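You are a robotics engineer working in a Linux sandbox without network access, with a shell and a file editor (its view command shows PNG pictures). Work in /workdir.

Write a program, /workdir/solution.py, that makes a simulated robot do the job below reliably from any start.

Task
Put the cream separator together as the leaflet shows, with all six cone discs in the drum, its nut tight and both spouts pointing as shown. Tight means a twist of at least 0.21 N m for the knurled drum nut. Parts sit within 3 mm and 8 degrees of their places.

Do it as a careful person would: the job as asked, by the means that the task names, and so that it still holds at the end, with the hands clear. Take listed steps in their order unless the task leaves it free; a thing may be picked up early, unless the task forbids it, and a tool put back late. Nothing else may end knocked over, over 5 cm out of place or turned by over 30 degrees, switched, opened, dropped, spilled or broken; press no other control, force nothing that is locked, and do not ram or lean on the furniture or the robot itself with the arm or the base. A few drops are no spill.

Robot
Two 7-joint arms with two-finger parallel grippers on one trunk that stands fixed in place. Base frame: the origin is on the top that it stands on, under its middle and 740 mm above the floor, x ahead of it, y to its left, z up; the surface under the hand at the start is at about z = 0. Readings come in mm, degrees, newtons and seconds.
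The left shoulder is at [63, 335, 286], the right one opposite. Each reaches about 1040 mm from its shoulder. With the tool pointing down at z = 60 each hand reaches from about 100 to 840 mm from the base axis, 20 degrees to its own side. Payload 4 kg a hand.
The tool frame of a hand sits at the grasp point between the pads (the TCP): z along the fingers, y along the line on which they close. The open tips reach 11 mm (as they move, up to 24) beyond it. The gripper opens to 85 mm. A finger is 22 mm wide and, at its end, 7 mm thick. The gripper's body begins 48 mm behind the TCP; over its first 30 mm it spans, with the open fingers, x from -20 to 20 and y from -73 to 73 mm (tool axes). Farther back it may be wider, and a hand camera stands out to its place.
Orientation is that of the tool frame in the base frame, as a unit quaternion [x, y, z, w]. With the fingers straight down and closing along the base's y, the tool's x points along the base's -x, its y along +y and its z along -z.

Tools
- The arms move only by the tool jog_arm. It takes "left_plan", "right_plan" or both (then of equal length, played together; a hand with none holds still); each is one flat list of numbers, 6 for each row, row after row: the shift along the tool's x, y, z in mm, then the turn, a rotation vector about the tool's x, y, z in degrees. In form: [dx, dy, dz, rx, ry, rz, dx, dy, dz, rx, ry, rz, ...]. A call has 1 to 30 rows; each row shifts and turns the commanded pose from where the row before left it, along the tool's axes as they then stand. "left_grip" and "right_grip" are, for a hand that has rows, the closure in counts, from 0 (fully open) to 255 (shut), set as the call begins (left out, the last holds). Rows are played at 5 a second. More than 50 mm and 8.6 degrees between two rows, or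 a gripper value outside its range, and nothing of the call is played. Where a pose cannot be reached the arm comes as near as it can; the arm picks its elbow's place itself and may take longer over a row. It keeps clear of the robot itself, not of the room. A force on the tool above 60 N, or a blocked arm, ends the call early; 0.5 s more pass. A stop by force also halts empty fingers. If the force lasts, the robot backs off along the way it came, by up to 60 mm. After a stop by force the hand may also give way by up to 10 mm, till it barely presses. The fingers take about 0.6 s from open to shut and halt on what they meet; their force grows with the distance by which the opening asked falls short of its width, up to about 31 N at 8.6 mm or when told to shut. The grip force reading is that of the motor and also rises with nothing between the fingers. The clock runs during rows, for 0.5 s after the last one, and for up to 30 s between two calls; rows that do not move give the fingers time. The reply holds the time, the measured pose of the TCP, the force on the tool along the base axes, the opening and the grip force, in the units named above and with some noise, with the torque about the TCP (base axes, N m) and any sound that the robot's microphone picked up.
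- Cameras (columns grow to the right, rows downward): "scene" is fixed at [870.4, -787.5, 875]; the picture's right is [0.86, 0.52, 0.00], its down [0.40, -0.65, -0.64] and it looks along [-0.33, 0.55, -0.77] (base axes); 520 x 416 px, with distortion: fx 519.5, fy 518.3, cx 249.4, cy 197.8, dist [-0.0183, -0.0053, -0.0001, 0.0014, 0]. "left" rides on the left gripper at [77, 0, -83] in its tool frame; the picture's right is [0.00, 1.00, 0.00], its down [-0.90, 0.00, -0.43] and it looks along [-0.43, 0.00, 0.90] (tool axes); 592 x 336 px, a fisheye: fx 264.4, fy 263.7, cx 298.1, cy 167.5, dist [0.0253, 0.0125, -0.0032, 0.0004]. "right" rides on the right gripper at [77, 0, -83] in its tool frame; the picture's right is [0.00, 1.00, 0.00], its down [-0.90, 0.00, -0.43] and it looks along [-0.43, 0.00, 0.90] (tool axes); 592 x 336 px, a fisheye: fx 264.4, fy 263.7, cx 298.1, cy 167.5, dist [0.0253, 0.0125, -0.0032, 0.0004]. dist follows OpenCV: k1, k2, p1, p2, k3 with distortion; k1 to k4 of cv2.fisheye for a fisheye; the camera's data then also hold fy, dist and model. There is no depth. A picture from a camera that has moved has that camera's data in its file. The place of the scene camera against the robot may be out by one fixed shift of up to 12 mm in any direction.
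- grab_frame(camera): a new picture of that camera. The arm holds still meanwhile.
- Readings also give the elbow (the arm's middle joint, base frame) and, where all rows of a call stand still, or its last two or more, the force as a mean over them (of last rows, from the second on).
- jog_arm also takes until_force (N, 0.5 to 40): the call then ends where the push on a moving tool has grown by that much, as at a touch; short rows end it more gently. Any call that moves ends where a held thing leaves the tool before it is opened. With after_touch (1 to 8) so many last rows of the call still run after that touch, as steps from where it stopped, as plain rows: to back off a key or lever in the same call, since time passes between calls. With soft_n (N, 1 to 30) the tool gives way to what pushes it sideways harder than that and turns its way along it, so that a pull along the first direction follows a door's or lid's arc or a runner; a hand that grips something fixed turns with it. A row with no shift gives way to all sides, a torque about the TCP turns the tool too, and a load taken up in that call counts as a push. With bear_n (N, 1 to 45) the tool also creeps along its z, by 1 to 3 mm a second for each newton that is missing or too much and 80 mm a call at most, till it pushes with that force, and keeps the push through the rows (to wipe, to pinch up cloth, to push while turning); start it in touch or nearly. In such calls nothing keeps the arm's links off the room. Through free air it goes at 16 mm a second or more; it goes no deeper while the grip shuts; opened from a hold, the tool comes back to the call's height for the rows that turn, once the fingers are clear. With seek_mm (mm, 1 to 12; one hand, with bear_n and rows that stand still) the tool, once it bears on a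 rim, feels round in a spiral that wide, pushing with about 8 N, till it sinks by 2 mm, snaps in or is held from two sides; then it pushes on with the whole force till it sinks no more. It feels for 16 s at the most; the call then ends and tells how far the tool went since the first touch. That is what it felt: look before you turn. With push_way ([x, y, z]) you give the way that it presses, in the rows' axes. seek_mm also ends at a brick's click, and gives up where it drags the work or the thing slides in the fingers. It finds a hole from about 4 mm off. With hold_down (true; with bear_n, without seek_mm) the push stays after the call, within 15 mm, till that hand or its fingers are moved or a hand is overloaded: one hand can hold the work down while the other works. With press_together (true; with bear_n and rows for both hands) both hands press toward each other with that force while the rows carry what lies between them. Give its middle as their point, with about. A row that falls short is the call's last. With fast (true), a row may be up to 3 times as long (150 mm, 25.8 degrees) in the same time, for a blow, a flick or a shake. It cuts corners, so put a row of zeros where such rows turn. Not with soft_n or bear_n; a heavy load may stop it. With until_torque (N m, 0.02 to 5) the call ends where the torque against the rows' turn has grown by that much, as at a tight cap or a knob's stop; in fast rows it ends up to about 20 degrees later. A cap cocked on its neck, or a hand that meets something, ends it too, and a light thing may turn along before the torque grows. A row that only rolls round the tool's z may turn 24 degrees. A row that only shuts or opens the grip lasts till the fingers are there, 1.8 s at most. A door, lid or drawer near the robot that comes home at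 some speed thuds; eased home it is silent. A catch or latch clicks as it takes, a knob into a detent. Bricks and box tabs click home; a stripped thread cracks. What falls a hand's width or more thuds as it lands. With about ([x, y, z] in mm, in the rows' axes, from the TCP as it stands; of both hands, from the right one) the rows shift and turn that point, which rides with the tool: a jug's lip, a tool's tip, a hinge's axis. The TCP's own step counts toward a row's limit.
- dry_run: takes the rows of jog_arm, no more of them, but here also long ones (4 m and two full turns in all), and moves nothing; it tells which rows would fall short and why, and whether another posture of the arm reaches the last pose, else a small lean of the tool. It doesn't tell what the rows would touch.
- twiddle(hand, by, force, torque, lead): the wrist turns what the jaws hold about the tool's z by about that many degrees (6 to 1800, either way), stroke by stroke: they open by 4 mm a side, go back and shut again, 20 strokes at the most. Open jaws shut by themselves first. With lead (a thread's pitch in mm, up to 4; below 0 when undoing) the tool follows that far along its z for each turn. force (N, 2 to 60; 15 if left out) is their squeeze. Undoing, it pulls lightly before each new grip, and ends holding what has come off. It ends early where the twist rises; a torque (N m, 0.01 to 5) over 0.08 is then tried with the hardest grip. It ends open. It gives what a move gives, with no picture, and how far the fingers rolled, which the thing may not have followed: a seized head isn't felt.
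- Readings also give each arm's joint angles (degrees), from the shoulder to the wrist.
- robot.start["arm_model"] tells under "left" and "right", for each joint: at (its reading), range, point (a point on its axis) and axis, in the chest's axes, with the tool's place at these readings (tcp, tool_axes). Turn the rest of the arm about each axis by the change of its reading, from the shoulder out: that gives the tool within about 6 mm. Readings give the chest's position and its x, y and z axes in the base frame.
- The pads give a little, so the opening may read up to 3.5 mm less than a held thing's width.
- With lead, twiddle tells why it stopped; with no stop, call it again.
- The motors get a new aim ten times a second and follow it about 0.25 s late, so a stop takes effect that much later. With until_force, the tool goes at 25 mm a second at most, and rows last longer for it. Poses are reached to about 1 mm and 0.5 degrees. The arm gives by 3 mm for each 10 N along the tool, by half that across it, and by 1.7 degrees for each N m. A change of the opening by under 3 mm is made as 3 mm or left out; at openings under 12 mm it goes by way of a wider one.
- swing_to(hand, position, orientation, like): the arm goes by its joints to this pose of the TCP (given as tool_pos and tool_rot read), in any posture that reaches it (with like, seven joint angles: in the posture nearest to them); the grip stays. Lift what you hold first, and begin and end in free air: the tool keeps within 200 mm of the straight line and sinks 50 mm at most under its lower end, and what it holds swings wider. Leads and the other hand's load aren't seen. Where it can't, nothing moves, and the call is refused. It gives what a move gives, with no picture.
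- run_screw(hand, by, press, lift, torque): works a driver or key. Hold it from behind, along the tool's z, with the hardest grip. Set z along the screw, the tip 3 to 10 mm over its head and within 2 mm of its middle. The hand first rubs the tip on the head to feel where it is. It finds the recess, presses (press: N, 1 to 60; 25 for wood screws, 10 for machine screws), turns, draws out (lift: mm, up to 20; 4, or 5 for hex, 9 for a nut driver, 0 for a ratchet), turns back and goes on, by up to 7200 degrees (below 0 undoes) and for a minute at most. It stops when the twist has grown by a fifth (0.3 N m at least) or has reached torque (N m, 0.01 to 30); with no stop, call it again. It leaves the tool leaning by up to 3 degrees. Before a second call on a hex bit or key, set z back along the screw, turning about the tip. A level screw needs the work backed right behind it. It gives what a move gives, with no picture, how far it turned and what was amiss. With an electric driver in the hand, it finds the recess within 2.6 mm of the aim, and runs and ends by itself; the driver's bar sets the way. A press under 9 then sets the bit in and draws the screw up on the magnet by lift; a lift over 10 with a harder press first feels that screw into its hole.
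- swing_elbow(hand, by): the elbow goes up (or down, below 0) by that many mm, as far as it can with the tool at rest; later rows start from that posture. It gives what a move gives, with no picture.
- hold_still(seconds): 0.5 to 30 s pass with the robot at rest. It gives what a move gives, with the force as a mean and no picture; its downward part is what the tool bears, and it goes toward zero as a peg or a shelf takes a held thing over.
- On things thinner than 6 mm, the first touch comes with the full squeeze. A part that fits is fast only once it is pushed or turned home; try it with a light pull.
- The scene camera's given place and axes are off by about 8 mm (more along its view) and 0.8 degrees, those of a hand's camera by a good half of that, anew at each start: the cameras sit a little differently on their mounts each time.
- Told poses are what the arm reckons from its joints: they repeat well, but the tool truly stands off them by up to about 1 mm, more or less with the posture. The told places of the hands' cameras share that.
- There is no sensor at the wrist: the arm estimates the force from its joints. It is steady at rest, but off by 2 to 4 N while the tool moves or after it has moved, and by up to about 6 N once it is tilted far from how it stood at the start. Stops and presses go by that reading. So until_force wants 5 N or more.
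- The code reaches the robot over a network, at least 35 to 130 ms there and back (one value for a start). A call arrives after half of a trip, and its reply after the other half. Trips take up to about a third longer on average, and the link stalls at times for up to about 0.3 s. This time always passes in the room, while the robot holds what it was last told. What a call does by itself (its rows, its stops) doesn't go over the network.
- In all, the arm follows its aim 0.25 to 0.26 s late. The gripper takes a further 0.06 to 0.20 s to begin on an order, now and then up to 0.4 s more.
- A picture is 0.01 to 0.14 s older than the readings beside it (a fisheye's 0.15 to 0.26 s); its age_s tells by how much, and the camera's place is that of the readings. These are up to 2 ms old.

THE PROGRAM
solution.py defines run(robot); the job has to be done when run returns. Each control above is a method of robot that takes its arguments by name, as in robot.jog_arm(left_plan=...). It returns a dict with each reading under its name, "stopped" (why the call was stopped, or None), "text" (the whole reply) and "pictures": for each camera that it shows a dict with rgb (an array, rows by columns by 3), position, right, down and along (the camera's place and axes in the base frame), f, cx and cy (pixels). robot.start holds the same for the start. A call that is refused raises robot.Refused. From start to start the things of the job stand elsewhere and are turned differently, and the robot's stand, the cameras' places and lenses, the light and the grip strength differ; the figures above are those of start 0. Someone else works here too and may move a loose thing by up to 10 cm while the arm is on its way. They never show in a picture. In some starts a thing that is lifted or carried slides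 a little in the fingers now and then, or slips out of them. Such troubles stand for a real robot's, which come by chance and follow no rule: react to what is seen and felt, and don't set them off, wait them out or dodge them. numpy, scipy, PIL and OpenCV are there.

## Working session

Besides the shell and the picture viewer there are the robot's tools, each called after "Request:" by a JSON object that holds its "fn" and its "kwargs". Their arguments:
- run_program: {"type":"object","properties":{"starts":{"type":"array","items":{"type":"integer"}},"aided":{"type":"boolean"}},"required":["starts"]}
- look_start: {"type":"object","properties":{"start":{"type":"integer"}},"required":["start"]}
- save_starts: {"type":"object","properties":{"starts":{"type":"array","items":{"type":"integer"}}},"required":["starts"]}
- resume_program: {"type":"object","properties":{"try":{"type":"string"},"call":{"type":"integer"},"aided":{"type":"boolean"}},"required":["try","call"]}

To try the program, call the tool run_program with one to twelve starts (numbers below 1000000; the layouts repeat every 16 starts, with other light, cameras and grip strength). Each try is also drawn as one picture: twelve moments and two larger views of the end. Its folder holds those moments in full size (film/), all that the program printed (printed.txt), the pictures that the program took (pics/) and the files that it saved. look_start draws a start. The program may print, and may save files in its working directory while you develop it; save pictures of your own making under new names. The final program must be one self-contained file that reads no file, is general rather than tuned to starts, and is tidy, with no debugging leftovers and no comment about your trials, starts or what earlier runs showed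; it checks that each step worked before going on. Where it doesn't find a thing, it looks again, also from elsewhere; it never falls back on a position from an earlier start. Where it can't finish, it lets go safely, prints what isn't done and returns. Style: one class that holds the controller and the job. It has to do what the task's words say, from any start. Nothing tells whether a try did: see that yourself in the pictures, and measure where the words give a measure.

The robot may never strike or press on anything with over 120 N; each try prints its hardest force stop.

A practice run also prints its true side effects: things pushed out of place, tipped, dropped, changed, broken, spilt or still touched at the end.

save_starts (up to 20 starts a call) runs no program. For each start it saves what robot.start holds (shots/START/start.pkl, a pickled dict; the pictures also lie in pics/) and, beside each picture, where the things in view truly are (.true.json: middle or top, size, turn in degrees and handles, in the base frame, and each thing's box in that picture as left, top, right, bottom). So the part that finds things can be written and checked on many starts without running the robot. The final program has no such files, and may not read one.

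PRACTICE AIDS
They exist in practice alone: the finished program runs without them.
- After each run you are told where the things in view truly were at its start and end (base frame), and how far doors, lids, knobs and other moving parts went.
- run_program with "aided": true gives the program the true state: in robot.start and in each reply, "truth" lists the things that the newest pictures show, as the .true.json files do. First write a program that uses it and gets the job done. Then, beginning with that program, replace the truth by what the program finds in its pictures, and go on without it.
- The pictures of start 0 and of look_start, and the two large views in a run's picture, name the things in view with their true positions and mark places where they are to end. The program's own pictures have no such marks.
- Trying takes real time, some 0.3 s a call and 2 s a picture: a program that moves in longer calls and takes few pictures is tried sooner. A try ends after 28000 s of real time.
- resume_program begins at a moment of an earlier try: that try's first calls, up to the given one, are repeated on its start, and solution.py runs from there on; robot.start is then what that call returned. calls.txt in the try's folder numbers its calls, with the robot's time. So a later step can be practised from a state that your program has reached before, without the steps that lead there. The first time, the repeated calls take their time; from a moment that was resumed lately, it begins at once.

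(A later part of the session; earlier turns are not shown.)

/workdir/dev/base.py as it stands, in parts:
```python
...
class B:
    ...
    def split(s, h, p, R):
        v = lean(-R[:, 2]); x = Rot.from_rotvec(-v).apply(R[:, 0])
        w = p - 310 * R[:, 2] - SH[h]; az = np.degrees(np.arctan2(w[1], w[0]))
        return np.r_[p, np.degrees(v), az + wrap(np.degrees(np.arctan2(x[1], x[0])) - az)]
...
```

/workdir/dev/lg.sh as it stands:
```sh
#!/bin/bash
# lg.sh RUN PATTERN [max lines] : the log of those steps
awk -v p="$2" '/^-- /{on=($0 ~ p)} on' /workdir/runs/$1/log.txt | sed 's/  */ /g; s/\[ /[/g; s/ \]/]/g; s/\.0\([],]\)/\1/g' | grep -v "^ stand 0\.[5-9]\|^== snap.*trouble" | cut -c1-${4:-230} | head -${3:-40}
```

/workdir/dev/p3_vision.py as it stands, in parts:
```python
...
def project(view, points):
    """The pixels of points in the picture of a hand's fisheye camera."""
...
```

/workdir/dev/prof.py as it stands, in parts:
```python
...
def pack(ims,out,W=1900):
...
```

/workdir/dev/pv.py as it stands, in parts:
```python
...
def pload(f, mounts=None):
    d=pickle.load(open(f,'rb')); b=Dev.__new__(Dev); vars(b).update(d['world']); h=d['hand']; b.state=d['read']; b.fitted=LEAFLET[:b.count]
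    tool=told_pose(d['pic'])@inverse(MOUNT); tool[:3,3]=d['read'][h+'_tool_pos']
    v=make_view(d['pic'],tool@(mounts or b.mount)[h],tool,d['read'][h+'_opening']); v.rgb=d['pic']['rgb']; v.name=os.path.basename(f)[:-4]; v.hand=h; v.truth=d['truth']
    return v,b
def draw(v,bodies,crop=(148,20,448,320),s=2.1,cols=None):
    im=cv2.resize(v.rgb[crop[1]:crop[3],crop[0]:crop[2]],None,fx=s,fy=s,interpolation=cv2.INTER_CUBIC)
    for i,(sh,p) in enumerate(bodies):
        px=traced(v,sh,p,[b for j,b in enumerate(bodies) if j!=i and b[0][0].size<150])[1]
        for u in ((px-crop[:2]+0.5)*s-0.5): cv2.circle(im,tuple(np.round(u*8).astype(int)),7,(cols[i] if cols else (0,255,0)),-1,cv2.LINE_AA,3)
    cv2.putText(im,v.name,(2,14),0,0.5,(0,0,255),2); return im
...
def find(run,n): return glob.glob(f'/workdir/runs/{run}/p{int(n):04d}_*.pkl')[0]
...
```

Request:
{"fn": "run_program", "kwargs": {"starts": [150,151,152,153,154,155,156,157,158,159,160,161]}}

```text
start 150: the program ran to its end; ended at 773 s after 411 calls; force stops 0; side effects: none; picture: runs/054_start150/film.png
truly, at the start (base frame, mm): separator stand middle [523.0, -171.0, 62.0], turned 81.0 degrees; crank middle [425.0, 33.0, 21.0], turned 93.0 degrees; drum bottom middle [485.0, -522.0, 52.0], turned -19.0 degrees; sealing ring middle [508.0, -421.0, 24.0], turned 91.0 degrees; cone disc middle [670.0, -502.0, 29.0], turned 91.0 degrees; cone disc middle [668.0, -417.0, 29.0], turned 91.0 degrees; cone disc middle [666.0, -332.0, 29.0], turned 91.0 degrees; cone disc middle [590.0, -504.0, 29.0], turned 91.0 degrees; cone disc middle [588.0, -419.0, 29.0], turned 91.0 degrees; cone disc middle [586.0, -334.0, 29.0], turned 91.0 degrees; drum hood middle [562.0, -637.0, 25.0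], turned 35.0 degrees; skim milk spout middle [632.0, 70.0, 44.0], turned 43.0 degrees; cream spout middle [527.0, 72.0, 31.0], turned 143.0 degrees; float chamber middle [647.0, 316.0, 27.0], turned 11.0 degrees; float middle [388.0, -141.0, 14.0], turned 142.0 degrees; milk tank middle [395.0, 271.0, 53.0], turned -56.0 degrees
truly, at the end (base frame, mm): separator stand middle [523.0, -171.0, 62.0], turned 81.0 degrees; crank middle [534.0, -99.0, 47.0], turned 81.0 degrees; skim milk spout middle [539.0, -197.0, 134.0], turned 81.0 degrees; cream spout middle [543.0, -171.0, 183.0], turned 81.0 degrees; float chamber middle [522.0, -181.0, 219.0], turned -22.0 degrees; float middle [521.0, -181.0, 224.0], turned 131.0 degrees; milk tank middle [522.0, -181.0, 277.0], turned -84.0 degrees; tap rod middle [522.0, -181.0, 293.0], turned 108.0 degrees; left separator board middle [548.0, -420.0, 22.0], turned 91.0 degrees; separator leaflet middle [243.0, -410.0, 133.0], turned 82.0 degrees; right separator board middle [523.0, 128.0, 5.0], turned 93.0 degrees
17 fitted; finished ; t 772.7 ['skim milk spout needed another grip.', 'float chamber left the fingers.']

start 151: the program ran to its end; ended at 1323 s after 676 calls; force stops 0; side effects: none; picture: runs/054_start151/film.png
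truly, at the start (base frame, mm): separator stand middle [520.0, -75.0, 62.0], turned 104.0 degrees; crank middle [442.0, 171.0, 21.0], turned 88.0 degrees; drum bottom middle [570.0, -479.0, 42.0], turned 50.0 degrees; sealing ring middle [507.0, -311.0, 24.0], turned 87.0 degrees; cone disc middle [662.0, -405.0, 29.0], turned 87.0 degrees; cone disc middle [667.0, -320.0, 29.0], turned 87.0 degrees; cone disc middle [672.0, -236.0, 29.0], turned 87.0 degrees; cone disc middle [582.0, -401.0, 29.0], turned 87.0 degrees; cone disc middle [587.0, -316.0, 29.0], turned 87.0 degrees; cone disc middle [592.0, -231.0, 29.0], turned 87.0 degrees; drum hood middle [356.0, 37.0, 25.0], turned 137.0 degrees; skim milk spout middle [652.0, 191.0, 44.0], turned 38.0 degrees; cream spout middle [547.0, 201.0, 31.0], turned 138.0 degrees; float chamber middle [654.0, 438.0, 27.0], turned 12.0 degrees; float middle [397.0, -291.0, 24.0], turned -55.0 degrees; milk tank middle [478.0, 402.0, 53.0], turned 86.0 degrees
truly, at the end (base frame, mm): separator stand middle [520.0, -76.0, 62.0], turned 104.0 degrees; crank middle [502.0, -5.0, 47.0], turned 104.0 degrees; skim milk spout middle [545.0, -95.0, 134.0], turned 105.0 degrees; cream spout middle [538.0, -70.0, 183.0], turned 104.0 degrees; float chamber middle [522.0, -88.0, 219.0], turned -43.0 degrees; milk tank middle [521.0, -88.0, 277.0], turned 12.0 degrees; tap rod middle [521.0, -89.0, 293.0], turned 133.0 degrees; separator leaflet middle [246.0, -366.0, 133.0], turned 88.0 degrees; left separator board middle [552.0, -312.0, 22.0], turned 86.0 degrees; right separator board middle [547.0, 258.0, 5.0], turned 88.0 degrees
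17 fitted; finished ; t 1323.4 ['sealing ring was not quite in its place.', 'sealing ring was not quite in its place.', 'sealing ring was not quite in its place.', 'sealing ring was not quite in its place.', 'sealing ring was not quite in its place.', 'sealing ring was not quite in its place.', 'sealing ring was not quite in its place.', 'sealing ring was not quite in its place.', 'sealing ring was not quite in its place.', 'fingers did not close on the cone disc.', 'fingers did not close on the cone disc.', 'fingers did not close on the cone disc.', 'fingers did not close on the cone disc.', 'fingers did not close on the cone disc.', 'fingers did not close on the cone disc.', 'fingers did not close on the cone disc.', 'fingers did not close on the cone disc.', 'fingers did not close on the cone disc.', 'fingers did not close on the cone disc.', 'fingers did not close on the cone disc.', 'fingers did not close on the cone disc.', 'fingers did not close on the cone disc.', 'fingers did not close on the cone disc.', 'fingers did not close on the cone disc.', 'cone disc left the fingers.']

start 152: the program ran to its end; ended at 761 s after 400 calls; force stops 0; side effects: none; picture: runs/054_start152/film.png
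truly, at the start (base frame, mm): separator stand middle [537.0, -175.0, 62.0], turned 83.0 degrees; crank middle [435.0, 71.0, 21.0], turned 86.0 degrees; drum bottom middle [422.0, -587.0, 42.0], turned 158.0 degrees; sealing ring middle [508.0, -410.0, 24.0], turned 88.0 degrees; cone disc middle [666.0, -499.0, 29.0], turned 88.0 degrees; cone disc middle [668.0, -414.0, 29.0], turned 88.0 degrees; cone disc middle [671.0, -329.0, 29.0], turned 88.0 degrees; cone disc middle [586.0, -497.0, 29.0], turned 88.0 degrees; cone disc middle [588.0, -412.0, 29.0], turned 88.0 degrees; cone disc middle [591.0, -327.0, 29.0], turned 88.0 degrees; drum hood middle [679.0, -77.0, 25.0], turned 128.0 degrees; skim milk spout middle [645.0, 82.0, 44.0], turned 36.0 degrees; cream spout middle [541.0, 97.0, 31.0], turned 136.0 degrees; float chamber middle [713.0, 323.0, 26.0], turned -91.0 degrees; float middle [505.0, -600.0, 14.0], turned -81.0 degrees; milk tank middle [503.0, 311.0, 53.0], turned -126.0 degrees
truly, at the end (base frame, mm): separator stand middle [537.0, -175.0, 62.0], turned 83.0 degrees; crank middle [546.0, -102.0, 47.0], turned 83.0 degrees; skim milk spout middle [554.0, -202.0, 134.0], turned 83.0 degrees; cream spout middle [556.0, -175.0, 183.0], turned 83.0 degrees; float chamber middle [536.0, -186.0, 219.0], turned -92.0 degrees; milk tank middle [536.0, -185.0, 277.0], turned 114.0 degrees; tap rod middle [536.0, -184.0, 293.0], turned 107.0 degrees; separator leaflet middle [250.0, -431.0, 133.0], turned 92.0 degrees; left separator board middle [548.0, -411.0, 22.0], turned 88.0 degrees; right separator board middle [543.0, 153.0, 5.0], turned 86.0 degrees
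17 fitted; finished ; t 760.5 ['drum bottom is no longer where it was.', 'sealing ring slid in the fingers.', 'skim milk spout needed another grip.']

start 153: the program ran to its end; ended at 720 s after 365 calls; force stops 0; side effects: none; picture: runs/054_start153/film.png
truly, at the start (base frame, mm): separator stand middle [517.0, -174.0, 62.0], turned 95.0 degrees; crank middle [461.0, 61.0, 21.0], turned 89.0 degrees; drum bottom middle [497.0, -504.0, 52.0], turned 86.0 degrees; sealing ring middle [503.0, -420.0, 24.0], turned 86.0 degrees; cone disc middle [657.0, -516.0, 29.0], turned 86.0 degrees; cone disc middle [663.0, -431.0, 29.0], turned 86.0 degrees; cone disc middle [668.0, -346.0, 29.0], turned 86.0 degrees; cone disc middle [577.0, -510.0, 29.0], turned 86.0 degrees; cone disc middle [583.0, -425.0, 29.0], turned 86.0 degrees; cone disc middle [589.0, -340.0, 29.0], turned 86.0 degrees; drum hood middle [509.0, -335.0, 35.0], turned 86.0 degrees; skim milk spout middle [670.0, 87.0, 44.0], turned 39.0 degrees; cream spout middle [566.0, 94.0, 31.0], turned 139.0 degrees; float chamber middle [707.0, 335.0, 27.0], turned 86.0 degrees; float middle [417.0, -527.0, 24.0], turned -154.0 degrees; milk tank middle [560.0, 333.0, 49.0], turned 172.0 degrees
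truly, at the end (base frame, mm): separator stand middle [517.0, -174.0, 62.0], turned 95.0 degrees; crank middle [510.0, -102.0, 47.0], turned 95.0 degrees; skim milk spout middle [538.0, -195.0, 134.0], turned 95.0 degrees; cream spout middle [536.0, -168.0, 183.0], turned 95.0 degrees; float chamber middle [518.0, -183.0, 219.0], turned 56.0 degrees; milk tank middle [517.0, -183.0, 277.0], turned 76.0 degrees; tap rod middle [518.0, -182.0, 293.0], turned 108.0 degrees; left separator board middle [543.0, -422.0, 22.0], turned 86.0 degrees; separator leaflet middle [246.0, -433.0, 133.0], turned 90.0 degrees; right separator board middle [564.0, 151.0, 5.0], turned 89.0 degrees
17 fitted; finished ; t 719.5 ['skim milk spout needed another grip.']

start 154: the program ran to its end; ended at 661 s after 367 calls; force stops 0; side effects: none; picture: runs/054_start154/film.png
truly, at the start (base frame, mm): separator stand middle [520.0, -75.0, 62.0], turned 90.0 degrees; crank middle [429.0, 168.0, 21.0], turned 84.0 degrees; drum bottom middle [512.0, -469.0, 42.0], turned 102.0 degrees; sealing ring middle [502.0, -312.0, 24.0], turned 89.0 degrees; cone disc middle [661.0, -400.0, 29.0], turned 89.0 degrees; cone disc middle [662.0, -315.0, 29.0], turned 89.0 degrees; cone disc middle [664.0, -230.0, 29.0], turned 89.0 degrees; cone disc middle [581.0, -399.0, 29.0], turned 89.0 degrees; cone disc middle [582.0, -314.0, 29.0], turned 89.0 degrees; cone disc middle [584.0, -229.0, 29.0], turned 89.0 degrees; drum hood middle [676.0, -90.0, 25.0], turned 121.0 degrees; skim milk spout middle [640.0, 174.0, 44.0], turned 34.0 degrees; cream spout middle [536.0, 190.0, 31.0], turned 134.0 degrees; float chamber middle [621.0, 381.0, 31.0], turned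 175.0 degrees; float middle [597.0, -486.0, 14.0], turned 27.0 degrees; milk tank middle [467.0, 393.0, 53.0], turned -117.0 degrees
truly, at the end (base frame, mm): separator stand middle [520.0, -75.0, 62.0], turned 90.0 degrees; crank middle [520.0, -2.0, 47.0], turned 90.0 degrees; skim milk spout middle [539.0, -99.0, 134.0], turned 91.0 degrees; cream spout middle [538.0, -72.0, 183.0], turned 90.0 degrees; float chamber middle [519.0, -85.0, 219.0], turned 133.0 degrees; milk tank middle [519.0, -85.0, 277.0], turned 169.0 degrees; tap rod middle [520.0, -85.0, 293.0], turned 103.0 degrees; separator leaflet middle [245.0, -380.0, 133.0], turned 89.0 degrees; left separator board middle [542.0, -313.0, 22.0], turned 89.0 degrees; right separator board middle [540.0, 247.0, 5.0], turned 84.0 degrees
17 fitted; finished ; t 661.2 []

start 155: the program ran to its end; ended at 655 s after 369 calls; force stops 0; side effects: none; picture: runs/054_start155/film.png
truly, at the start (base frame, mm): separator stand middle [520.0, -75.0, 62.0], turned 90.0 degrees; crank middle [453.0, 138.0, 21.0], turned 93.0 degrees; drum bottom middle [545.0, -500.0, 42.0], turned 56.0 degrees; sealing ring middle [505.0, -320.0, 24.0], turned 90.0 degrees; cone disc middle [665.0, -405.0, 29.0], turned 90.0 degrees; cone disc middle [665.0, -320.0, 29.0], turned 90.0 degrees; cone disc middle [665.0, -235.0, 29.0], turned 90.0 degrees; cone disc middle [585.0, -405.0, 29.0], turned 90.0 degrees; cone disc middle [585.0, -320.0, 29.0], turned 90.0 degrees; cone disc middle [585.0, -235.0, 29.0], turned 90.0 degrees; drum hood middle [505.0, -235.0, 35.0], turned 90.0 degrees; skim milk spout middle [696.0, -84.0, 34.0], turned -133.0 degrees; cream spout middle [556.0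, 176.0, 31.0], turned 143.0 degrees; float chamber middle [712.0, 272.0, 31.0], turned -62.0 degrees; float middle [429.0, -481.0, 14.0], turned 57.0 degrees; milk tank middle [509.0, 417.0, 48.0], turned 122.0 degrees
truly, at the end (base frame, mm): separator stand middle [520.0, -75.0, 62.0], turned 90.0 degrees; crank middle [521.0, -2.0, 47.0], turned 90.0 degrees; skim milk spout middle [539.0, -98.0, 134.0], turned 90.0 degrees; cream spout middle [538.0, -72.0, 183.0], turned 91.0 degrees; float chamber middle [520.0, -86.0, 219.0], turned -107.0 degrees; milk tank middle [520.0, -87.0, 277.0], turned 53.0 degrees; tap rod middle [520.0, -87.0, 293.0], turned 103.0 degrees; separator leaflet middle [263.0, -387.0, 133.0], turned 88.0 degrees; left separator board middle [545.0, -320.0, 22.0], turned 90.0 degrees; right separator board middle [551.0, 233.0, 5.0], turned 93.0 degrees
17 fitted; finished ; t 655.0 []

start 156: the program ran to its end; ended at 770 s after 395 calls; force stops 0; side effects: none; picture: runs/054_start156/film.png
truly, at the start (base frame, mm): separator stand middle [529.0, 26.0, 62.0], turned 86.0 degrees; crank middle [430.0, 251.0, 21.0], turned 90.0 degrees; drum bottom middle [574.0, -398.0, 42.0], turned -52.0 degrees; sealing ring middle [505.0, -220.0, 24.0], turned 90.0 degrees; cone disc middle [665.0, -305.0, 29.0], turned 90.0 degrees; cone disc middle [665.0, -220.0, 29.0], turned 90.0 degrees; cone disc middle [665.0, -135.0, 29.0], turned 90.0 degrees; cone disc middle [585.0, -305.0, 29.0], turned 90.0 degrees; cone disc middle [585.0, -220.0, 29.0], turned 90.0 degrees; cone disc middle [585.0, -135.0, 29.0], turned 90.0 degrees; drum hood middle [364.0, 94.0, 25.0], turned 24.0 degrees; skim milk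 spout middle [639.0, 279.0, 44.0], turned 40.0 degrees; cream spout middle [534.0, 285.0, 31.0], turned 140.0 degrees; float chamber middle [680.0, 491.0, 28.0], turned -143.0 degrees; float middle [455.0, -382.0, 14.0], turned 14.0 degrees; milk tank middle [477.0, 480.0, 53.0], turned 8.0 degrees
truly, at the end (base frame, mm): separator stand middle [529.0, 26.0, 62.0], turned 86.0 degrees; crank middle [534.0, 98.0, 47.0], turned 86.0 degrees; skim milk spout middle [546.0, 1.0, 134.0], turned 86.0 degrees; cream spout middle [548.0, 27.0, 183.0], turned 86.0 degrees; float chamber middle [527.0, 15.0, 219.0], turned 168.0 degrees; milk tank middle [527.0, 16.0, 277.0], turned -60.0 degrees; tap rod middle [527.0, 16.0, 293.0], turned 105.0 degrees; right separator board middle [532.0, 342.0, 5.0], turned 90.0 degrees; separator leaflet middle [245.0, -240.0, 133.0], turned 98.0 degrees; left separator board middle [545.0, -220.0, 22.0], turned 90.0 degrees
17 fitted; finished ; t 769.8 ['drum nut did not come up.', 'tap was not quite in its place.']

start 157: the program ran to its end; ended at 717 s after 371 calls; force stops 0; side effects: none; picture: runs/054_start157/film.png
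truly, at the start (base frame, mm): separator stand middle [520.0, -175.0, 62.0], turned 90.0 degrees; crank middle [434.0, 34.0, 21.0], turned 92.0 degrees; drum bottom middle [513.0, -603.0, 42.0], turned -6.0 degrees; sealing ring middle [503.0, -447.0, 24.0], turned 96.0 degrees; cone disc middle [671.0, -515.0, 29.0], turned 96.0 degrees; cone disc middle [663.0, -430.0, 29.0], turned 96.0 degrees; cone disc middle [654.0, -345.0, 29.0], turned 96.0 degrees; cone disc middle [592.0, -523.0, 29.0], turned 96.0 degrees; cone disc middle [583.0, -438.0, 29.0], turned 96.0 degrees; cone disc middle [574.0, -354.0, 29.0], turned 96.0 degrees; drum hood middle [686.0, -139.0, 25.0], turned -30.0 degrees; skim milk spout middle [642.0, 68.0, 44.0], turned 42.0 degrees; cream spout middle [537.0, 71.0, 31.0], turned 142.0 degrees; float chamber middle [682.0, 230.0, 31.0], turned 77.0 degrees; float middle [649.0, -255.0, 14.0], turned -116.0 degrees; milk tank middle [383.0, 281.0, 49.0], turned -129.0 degrees
truly, at the end (base frame, mm): separator stand middle [520.0, -175.0, 62.0], turned 90.0 degrees; crank middle [520.0, -102.0, 47.0], turned 90.0 degrees; skim milk spout middle [539.0, -200.0, 134.0], turned 90.0 degrees; cream spout middle [539.0, -173.0, 183.0], turned 90.0 degrees; float chamber middle [520.0, -185.0, 219.0], turned 10.0 degrees; float middle [520.0, -186.0, 224.0], turned -113.0 degrees; milk tank middle [521.0, -186.0, 277.0], turned -110.0 degrees; tap rod middle [521.0, -186.0, 293.0], turned 124.0 degrees; left separator board middle [543.0, -442.0, 22.0], turned 96.0 degrees; separator leaflet middle [241.0, -479.0, 133.0], turned 91.0 degrees; right separator board middle [533.0, 128.0, 5.0], turned 92.0 degrees
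17 fitted; finished ; t 717.2 ['skim milk spout needed another grip.', 'tap was not quite in its place.']

start 158: the program ran to its end; ended at 713 s after 385 calls; force stops 0; side effects: none; picture: runs/054_start158/film.png
truly, at the start (base frame, mm): separator stand middle [518.0, -127.0, 62.0], turned 96.0 degrees; crank middle [435.0, 108.0, 21.0], turned 83.0 degrees; drum bottom middle [626.0, -534.0, 42.0], turned -5.0 degrees; sealing ring middle [502.0, -350.0, 24.0], turned 89.0 degrees; cone disc middle [661.0, -437.0, 29.0], turned 89.0 degrees; cone disc middle [662.0, -352.0, 29.0], turned 89.0 degrees; cone disc middle [663.0, -267.0, 29.0], turned 89.0 degrees; cone disc middle [581.0, -436.0, 29.0], turned 89.0 degrees; cone disc middle [582.0, -351.0, 29.0], turned 89.0 degrees; cone disc middle [583.0, -266.0, 29.0], turned 89.0 degrees; drum hood middle [655.0, -55.0, 25.0], turned 144.0 degrees; skim milk spout middle [646.0, 112.0, 44.0], turned 33.0 degrees; cream spout middle [543.0, 130.0, 31.0], turned 133.0 degrees; float chamber middle [627.0, 319.0, 31.0], turned -99.0 degrees; float middle [437.0, -549.0, 14.0], turned -179.0 degrees; milk tank middle [447.0, 362.0, 51.0], turned -58.0 degrees
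truly, at the end (base frame, mm): separator stand middle [518.0, -127.0, 62.0], turned 96.0 degrees; crank middle [510.0, -54.0, 47.0], turned 96.0 degrees; skim milk spout middle [540.0, -148.0, 134.0], turned 96.0 degrees; cream spout middle [538.0, -122.0, 183.0], turned 95.0 degrees; float chamber middle [520.0, -137.0, 219.0], turned -116.0 degrees; milk tank middle [520.0, -137.0, 277.0], turned -78.0 degrees; tap rod middle [518.0, -135.0, 293.0], turned 98.0 degrees; separator leaflet middle [244.0, -384.0, 133.0], turned 88.0 degrees; left separator board middle [542.0, -350.0, 22.0], turned 89.0 degrees; right separator board middle [547.0, 186.0, 5.0], turned 83.0 degrees
17 fitted; finished ; t 712.7 ['and can take the skim milk spout as it lies.', 'skim milk spout needed another grip.', 'tap was not quite in its place.']

start 159: the program ran to its end; ended at 801 s after 411 calls; force stops 0; side effects: none; picture: runs/054_start159/film.png
truly, at the start (base frame, mm): separator stand middle [530.0, -77.0, 62.0], turned 91.0 degrees; crank middle [442.0, 132.0, 21.0], turned 91.0 degrees; drum bottom middle [680.0, -448.0, 42.0], turned -178.0 degrees; sealing ring middle [509.0, -300.0, 24.0], turned 93.0 degrees; cone disc middle [673.0, -377.0, 29.0], turned 93.0 degrees; cone disc middle [669.0, -292.0, 29.0], turned 93.0 degrees; cone disc middle [665.0, -207.0, 29.0], turned 93.0 degrees; cone disc middle [593.0, -381.0, 29.0], turned 93.0 degrees; cone disc middle [589.0, -296.0, 29.0], turned 93.0 degrees; cone disc middle [585.0, -211.0, 29.0], turned 93.0 degrees; drum hood middle [505.0, -215.0, 35.0], turned 93.0 degrees; skim milk spout middle [650.0, 165.0, 44.0], turned 41.0 degrees; cream spout middle [545.0, 168.0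, 31.0], turned 141.0 degrees; float chamber middle [650.0, 352.0, 31.0], turned 23.0 degrees; float middle [357.0, 18.0, 14.0], turned -101.0 degrees; milk tank middle [487.0, 412.0, 48.0], turned -103.0 degrees
truly, at the end (base frame, mm): separator stand middle [530.0, -77.0, 62.0], turned 91.0 degrees; crank middle [529.0, -4.0, 47.0], turned 91.0 degrees; skim milk spout middle [550.0, -101.0, 134.0], turned 91.0 degrees; cream spout middle [550.0, -74.0, 183.0], turned 91.0 degrees; float chamber middle [531.0, -87.0, 219.0], turned -20.0 degrees; milk tank middle [532.0, -88.0, 277.0], turned -175.0 degrees; tap rod middle [533.0, -88.0, 293.0], turned 102.0 degrees; separator leaflet middle [256.0, -348.0, 133.0], turned 87.0 degrees; left separator board middle [549.0, -298.0, 22.0], turned 93.0 degrees; right separator board middle [541.0, 225.0, 5.0], turned 91.0 degrees
17 fitted; finished ; t 800.6 ['drum hood left the fingers.', 'drum hood left the fingers.']

start 160: the program ran to its end; ended at 772 s after 426 calls; force stops 0; side effects: none; picture: runs/054_start160/film.png
truly, at the start (base frame, mm): separator stand middle [526.0, -178.0, 62.0], turned 91.0 degrees; crank middle [452.0, 44.0, 21.0], turned 87.0 degrees; drum bottom middle [412.0, -549.0, 42.0], turned 146.0 degrees; sealing ring middle [500.0, -405.0, 24.0], turned 91.0 degrees; cone disc middle [661.0, -488.0, 29.0], turned 91.0 degrees; cone disc middle [660.0, -403.0, 29.0], turned 91.0 degrees; cone disc middle [660.0, -318.0, 29.0], turned 91.0 degrees; cone disc middle [581.0, -489.0, 29.0], turned 91.0 degrees; cone disc middle [580.0, -404.0, 29.0], turned 91.0 degrees; cone disc middle [580.0, -319.0, 29.0], turned 91.0 degrees; drum hood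 middle [676.0, -172.0, 25.0], turned 36.0 degrees; skim milk spout middle [662.0, 62.0, 44.0], turned 37.0 degrees; cream spout middle [558.0, 73.0, 31.0], turned 137.0 degrees; float chamber middle [665.0, 268.0, 31.0], turned 156.0 degrees; float middle [494.0, -491.0, 24.0], turned 74.0 degrees; milk tank middle [460.0, 303.0, 51.0], turned -130.0 degrees
truly, at the end (base frame, mm): separator stand middle [526.0, -178.0, 62.0], turned 91.0 degrees; crank middle [525.0, -105.0, 47.0], turned 91.0 degrees; skim milk spout middle [545.0, -203.0, 134.0], turned 91.0 degrees; cream spout middle [544.0, -177.0, 183.0], turned 89.0 degrees; float chamber middle [524.0, -190.0, 219.0], turned 157.0 degrees; milk tank middle [524.0, -190.0, 277.0], turned 123.0 degrees; tap rod middle [525.0, -190.0, 293.0], turned 107.0 degrees; left separator board middle [540.0, -404.0, 22.0], turned 91.0 degrees; separator leaflet middle [245.0, -414.0, 133.0], turned 93.0 degrees; right separator board middle [558.0, 130.0, 5.0], turned 87.0 degrees
17 fitted; finished ; t 771.6 ['sealing ring slid in the fingers.', 'drum hood left the fingers.', 'skim milk spout needed another grip.']

start 161: the program ran to its end; ended at 733 s after 385 calls; force stops 0; side effects: none; picture: runs/054_start161/film.png
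truly, at the start (base frame, mm): separator stand middle [550.0, -74.0, 62.0], turned 89.0 degrees; crank middle [422.0, 150.0, 21.0], turned 90.0 degrees; drum bottom middle [558.0, -480.0, 42.0], turned -127.0 degrees; sealing ring middle [523.0, -315.0, 24.0], turned 90.0 degrees; cone disc middle [683.0, -401.0, 29.0], turned 90.0 degrees; cone disc middle [683.0, -316.0, 29.0], turned 90.0 degrees; cone disc middle [684.0, -231.0, 29.0], turned 90.0 degrees; cone disc middle [603.0, -400.0, 29.0], turned 90.0 degrees; cone disc middle [603.0, -315.0, 29.0], turned 90.0 degrees; cone disc middle [604.0, -230.0, 29.0], turned 90.0 degrees; drum hood middle [696.0, -22.0, 25.0], turned 45.0 degrees; skim milk spout middle [631.0, 178.0, 44.0], turned 40.0 degrees; cream spout middle [526.0, 184.0, 31.0], turned 140.0 degrees; float chamber middle [601.0, 351.0, 31.0], turned -105.0 degrees; float middle [415.0, -364.0, 24.0], turned -144.0 degrees; milk tank middle [367.0, 368.0, 50.0], turned 2.0 degrees
truly, at the end (base frame, mm): separator stand middle [551.0, -74.0, 62.0], turned 89.0 degrees; crank middle [551.0, -1.0, 47.0], turned 89.0 degrees; skim milk spout middle [570.0, -100.0, 134.0], turned 89.0 degrees; cream spout middle [570.0, -73.0, 183.0], turned 89.0 degrees; float chamber middle [550.0, -86.0, 219.0], turned -163.0 degrees; milk tank middle [550.0, -85.0, 277.0], turned -11.0 degrees; tap rod middle [550.0, -85.0, 293.0], turned 101.0 degrees; separator leaflet middle [238.0, -359.0, 133.0], turned 91.0 degrees; left separator board middle [563.0, -315.0, 22.0], turned 90.0 degrees; right separator board middle [524.0, 241.0, 5.0], turned 90.0 degrees
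17 fitted; finished ; t 733.0 ['tap was not quite in its place.', 'tap was not quite in its place.']
```

```bash
cd /workdir/dev; ./lg.sh 054_start151 "ring" 70 210
```

```text
-- 2 sealing ring
 plan right merit 53.3 wide 74 grip 56/-8 lean 0 [500.3 -309.2 33.9] z[0. 0.] yaw 12.2
 fit sealing ring 0.66 [504.8 -309.3 22.] z[-0. -0.] yaw -2.8
 moved 4.4 loc p0063_r_sealing_ring []
 push short -0.0 off [0.4 -0.5 -0.] F [-0.4, -0.1, -1.3] n 65
 ring 56.0 56.0 p0086_r_sealing_ring []
 picked r pos [505.3, -309.9, 82.3] open 56.0 0.2 q [7, 35, 6, 104, -5, 40, 14] elb -1 n 87
 held 0.51 d [0.7 0.7 1.1] [0.1 0.6 -0.] open 56.0 p0089_r_sealing_ring [] [519.2 -86.5 209.3]
 stand 0.47 d [-0.1 -0.4 -0.] yaw 104.4 []
 push short -0.2 off [-0.6 -1.1 -0.2] F [-0.9, 0, -0.7] n 91
 stand 0.44 d [0.2 0.3 -0.1] yaw 104.3 []
 stand 0.38 d [0.5 -0.1 -0.] yaw 104.3 []
 check 0.59 [-1.5 3.5 -1.6] z[-0.4 2.9] yaw 0.0 misfit 4.2 p0096_r_sealing_ring []
 ![98] stopped in row 9 (right hand): touch
 push short 13.4 off [-0.1 0.5 13.4] F [-2.4, -1.2, 1.7] n 98
Trying again: the sealing ring was not quite in its place.
 trouble r pos [516.3, -88.6, 197.1] open 68.0 0.0 q [29, 33, 2, 80, -1, 66, 1] elb 0 n 100
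 []
-- 2 sealing ring
 stand 0.42 d [-0.2 -0.2 0.1] yaw 104.3 []
 stand 0.37 d [0.3 0.2 -0.1] yaw 104.3 []
 check 0.61 [-2.1 3.5 -1.6] z[-0.3 2.8] yaw 0.0 misfit 4.5 p0103_r_sealing_ring []
 ![105] stopped in row 9 (right hand): touch
 push short 13.4 off [0.4 0.9 13.4] F [-1.3, 0.2, 0.6] n 105
Trying again: the sealing ring was not quite in its place.
 trouble r pos [516.5, -88.5, 196.8] open 68.0 0.0 q [29, 33, 1, 80, 0, 66, 1] elb 1 n 107
 []
-- 2 sealing ring
 stand 0.41 d [-0.2 -0.2 0.1] yaw 104.3 []
 stand 0.41 d [0.3 0.5 0.] yaw 104.4 []
 check 0.61 [-2.4 3.6 -1.5] z[-0.1 2.6] yaw 0.0 misfit 4.7 p0110_r_sealing_ring []
 ![112] stopped in row 10 (right hand): touch
 push short 13.1 off [0.3 0.6 13.1] F [-0.6, 0.1, 1.2] n 112
Trying again: the sealing ring was not quite in its place.
 trouble r pos [517.4, -88.5, 196.3] open 68.0 0.0 q [28, 33, 0, 80, 0, 66, 0] elb 0 n 114
 []
-- 2 sealing ring
 stand 0.39 d [0. -0.9 0.] yaw 104.3 []
 stand 0.43 d [-0.1 0.7 -0.1] yaw 104.4 []
 check 0.61 [-3. 3.6 -1.6] z[-1.5 3.6] yaw 0.1 misfit 5.0 p0117_r_sealing_ring []
 ![119] stopped in row 9 (right hand): touch
 push short 13.3 off [-0.1 0.6 13.3] F [-1.9, -0.4, 2] n 119
Trying again: the sealing ring was not quite in its place.
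 trouble r pos [516, -89.9, 196.7] open 68.0 0.2 q [27, 33, 0, 80, 1, 66, 0] elb 0 n 121
 []
-- 2 sealing ring
 stand 0.38 d [-0.3 -0.9 0.1] yaw 104.3 []
 stand 0.46 d [0.3 0.7 -0.1] yaw 104.4 []
 check 0.62 [-2.8 3.9 -1.7] z[-3.9 1.6] yaw 0.0 misfit 5.2 p0124_r_sealing_ring []
 ![126] stopped in row 8 (right hand): touch
 push short 13.3 off [0.5 0.6 13.3] F [-2.1, 1.1, 1.6] n 126
Trying again: the sealing ring was not quite in its place.
 trouble r pos [515.8, -89.2, 197.1] open 68.0 0.1 q [27, 33, -1, 80, 1, 66, 0] elb 0 n 128
 []
-- 2 sealing ring
 stand 0.40 d [-0.3 -0.7 0.1] yaw 104.3 []
 stand 0.44 d [0.4 0.8 -0.1] yaw 104.3 []
 check 0.58 [-3. 3.8 -1.2] z[-3. 4.3] yaw 0.1 misfit 5.1 p0131_r_sealing_ring []
 ![133] stopped in row 10 (right hand): touch
 push short 13.0 off [0.2 0.5 13.] F [-1.8, 0.9, 1.1] n 133
Trying again: the sealing ring was not quite in its place.
 trouble r pos [516.7, -89.1, 197.3] open 68.4 0.1 q [26, 33, -2, 80, 2, 66, 0] elb 0 n 135
 []
-- 2 sealing ring
 stand 0.39 d [0. -0.3 0.1] yaw 104.3 []
 stand 0.44 d [-0.3 0.4 -0.1] yaw 104.3 []
 check 0.61 [-2.9 3.7 -1.6] z[-2.9 3.5] yaw 0.1 misfit 5.1 p0138_r_sealing_ring []
 ![140] stopped in row 9 (right hand): touch
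 push short 13.2 off [0.9 0.2 13.2] F [-2.4, -0.8, 0.2] n 140
Trying again: the sealing ring was not quite in its place.
```

View /workdir/runs/054_start151/film.png

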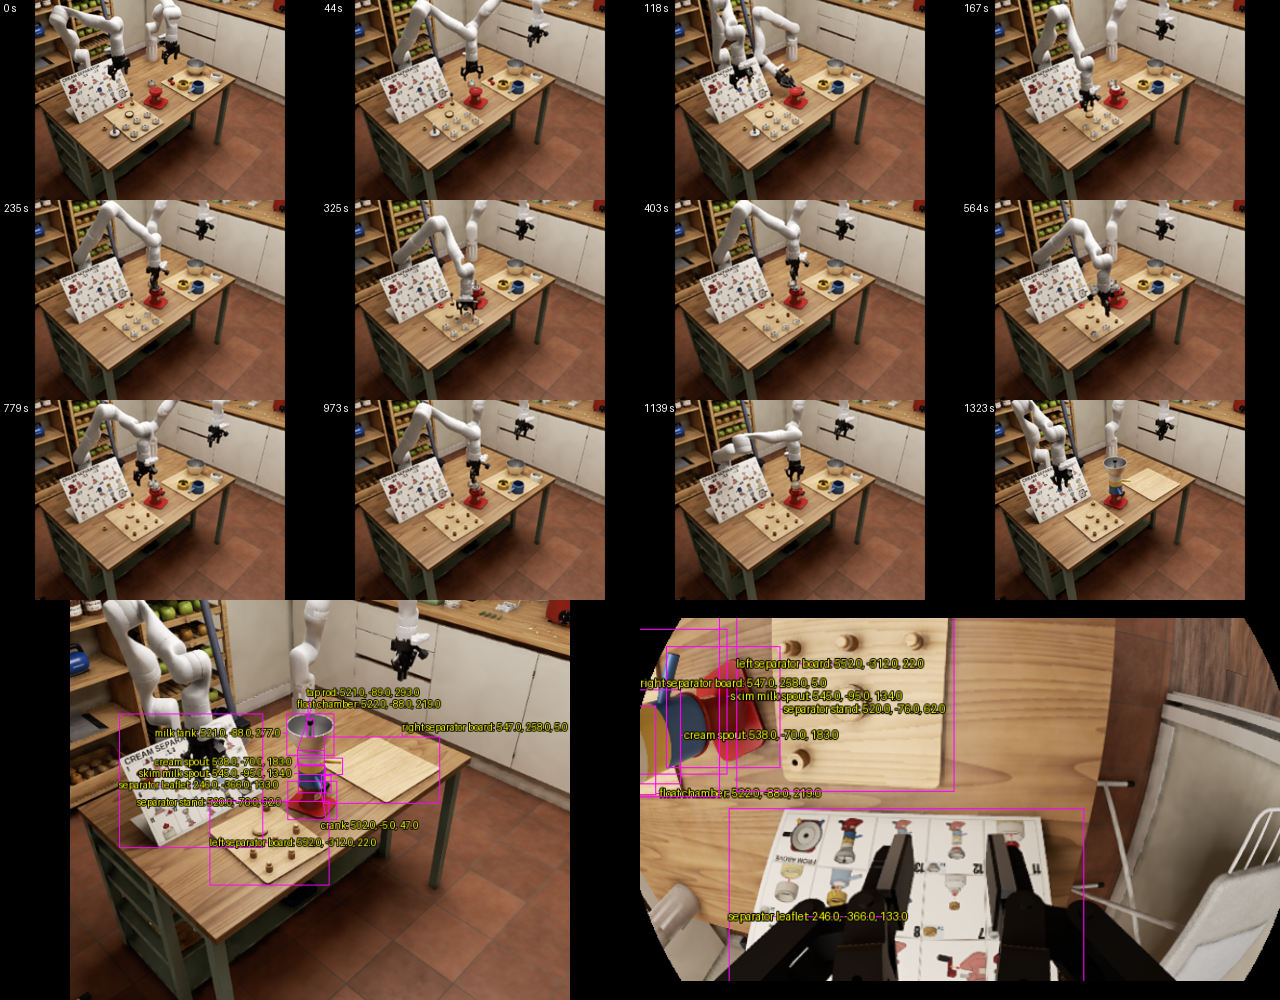

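```bash
cd /workdir/dev; export OMP_NUM_THREADS=1 OPENBLAS_NUM_THREADS=1; ls ../runs/054_start151/p*.pkl | sed 's/.*\///' | tr '\n' ' ' | cut -c1-1800; echo; ./lg.sh 054_start151 "ring" 200 210 | tail -22; cat > t50.py <<'EOF'
exec(open('/workdir/dev/pv.py').read().split("if __name__")[0])
run=sys.argv[1]; ims=[]
for a in sys.argv[2:]:
    v,b=pload(find(run,a))
    c=project(v,b.stand[:3,3]+Z*135).round().astype(int); h=70
    crop=(max(c[0]-h,0),max(c[1]-h,0),max(c[0]-h,0)+2*h,max(c[1]-h,0)+2*h)
    ims.append(draw(v,[],crop=crop,s=3))
pack(ims,'/workdir/v/a.png')
EOF
python3 t50.py 054_start151 89 94 96 103 117 138
```

```text
p0004_l_survey.pkl p0006_l_survey.pkl p0008_l_survey.pkl p0010_r_survey.pkl p0012_r_survey.pkl p0014_r_survey.pkl p0016_r_survey.pkl p0018_r_survey.pkl p0020_r_survey.pkl p0022_r_survey.pkl p0026_l_survey.pkl p0028_l_survey.pkl p0030_l_survey.pkl p0032_l_crank.pkl p0039_l_crank.pkl p0044_l_crank.pkl p0047_r_drum_bottom.pkl p0053_r_drum_bottom.pkl p0055_r_drum_bottom.pkl p0061_r_drum_bottom.pkl p0063_r_sealing_ring.pkl p0086_r_sealing_ring.pkl p0089_r_sealing_ring.pkl p0094_r_sealing_ring.pkl p0096_r_sealing_ring.pkl p0101_r_sealing_ring.pkl p0103_r_sealing_ring.pkl p0108_r_sealing_ring.pkl p0110_r_sealing_ring.pkl p0115_r_sealing_ring.pkl p0117_r_sealing_ring.pkl p0122_r_sealing_ring.pkl p0124_r_sealing_ring.pkl p0129_r_sealing_ring.pkl p0131_r_sealing_ring.pkl p0136_r_sealing_ring.pkl p0138_r_sealing_ring.pkl p0143_r_sealing_ring.pkl p0145_r_sealing_ring.pkl p0150_r_sealing_ring.pkl p0152_r_sealing_ring.pkl p0157_r_sealing_ring.pkl p0159_r_sealing_ring.pkl p0161_r_cone_disc.pkl p0163_r_cone_disc.pkl p0172_r_cone_disc.pkl p0180_r_cone_disc.pkl p0189_r_cone_disc.pkl p0197_r_cone_disc.pkl p0203_r_cone_disc.pkl p0205_r_cone_disc.pkl p0207_r_cone_disc.pkl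 p0214_r_cone_disc.pkl p0223_r_cone_disc.pkl p0230_r_cone_disc.pkl p0236_r_cone_disc.pkl p0239_r_cone_disc.pkl p0245_r_cone_disc.pkl p0247_r_cone_disc.pkl p0249_r_cone_disc.pkl p0257_r_cone_disc.pkl p0264_r_cone_disc.pkl p0272_r_cone_disc.pkl p0274_r_cone_disc.pkl p0279_r_cone_disc.pkl p0281_r_cone_disc.pkl p0283_r_cone_disc.pkl p0290_r_cone_disc.pkl p0298_r_cone_disc.pkl p0300_r_cone_disc.pkl p0304_r_cone_disc.pkl p0306_r_cone_disc.pkl p0308_r_cone_disc.pkl p0315_r_cone_disc.pkl p0323_r_cone_disc.pkl p0330_r_cone_disc.pkl p0339_r_cone_disc.pkl p0341_r_cone_disc.pkl p0343_r_cone_disc.pkl p0346_r_cone_disc.pkl p0348_r_cone_d

 stand 0.46 d [0.4 0.6 -0.] yaw 104.3 []
 check 0.60 [-2.9 3.7 -1.3] z[-3.1 3.8] yaw 0.1 misfit 5.1 p0145_r_sealing_ring []
 ![147] stopped in row 9 (right hand): touch
 push short 13.0 off [0.2 0.7 13.] F [-1.5, -1.4, 1] n 147
Trying again: the sealing ring was not quite in its place.
 trouble r pos [516.5, -89.5, 196.9] open 68.4 0.1 q [25, 34, -4, 80, 3, 67, -1] elb 0 n 149
 []
-- 2 sealing ring
 stand 0.39 d [0.1 -0.5 0.] yaw 104.3 []
 stand 0.45 d [-0.3 0.8 -0.] yaw 104.3 []
 check 0.58 [-3.2 3.3 -1.4] z[-3. 3.8] yaw 0.1 misfit 5.0 p0152_r_sealing_ring []
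 ![154] stopped in row 10 (right hand): touch
 push short 13.3 off [0.6 0.6 13.3] F [-1.1, -0.3, -2.2] n 154
Trying again: the sealing ring was not quite in its place.
 trouble r pos [517.4, -89, 197] open 68.4 0.1 q [25, 34, -4, 80, 3, 66, -2] elb 0 n 156
 []
-- 2 sealing ring
 stand 0.39 d [-0.2 -0.7 0.] yaw 104.3 []
 stand 0.44 d [0.1 0.4 -0.] yaw 104.3 []
 check 0.63 [-3. 3.6 -2.] z[-0.3 3.] yaw 0.0 misfit 5.1 p0159_r_sealing_ring []
The sealing ring seems to sit 5.1 mm off its place.
== snap 159 t=288.0 cpu=86 sealing ring
```

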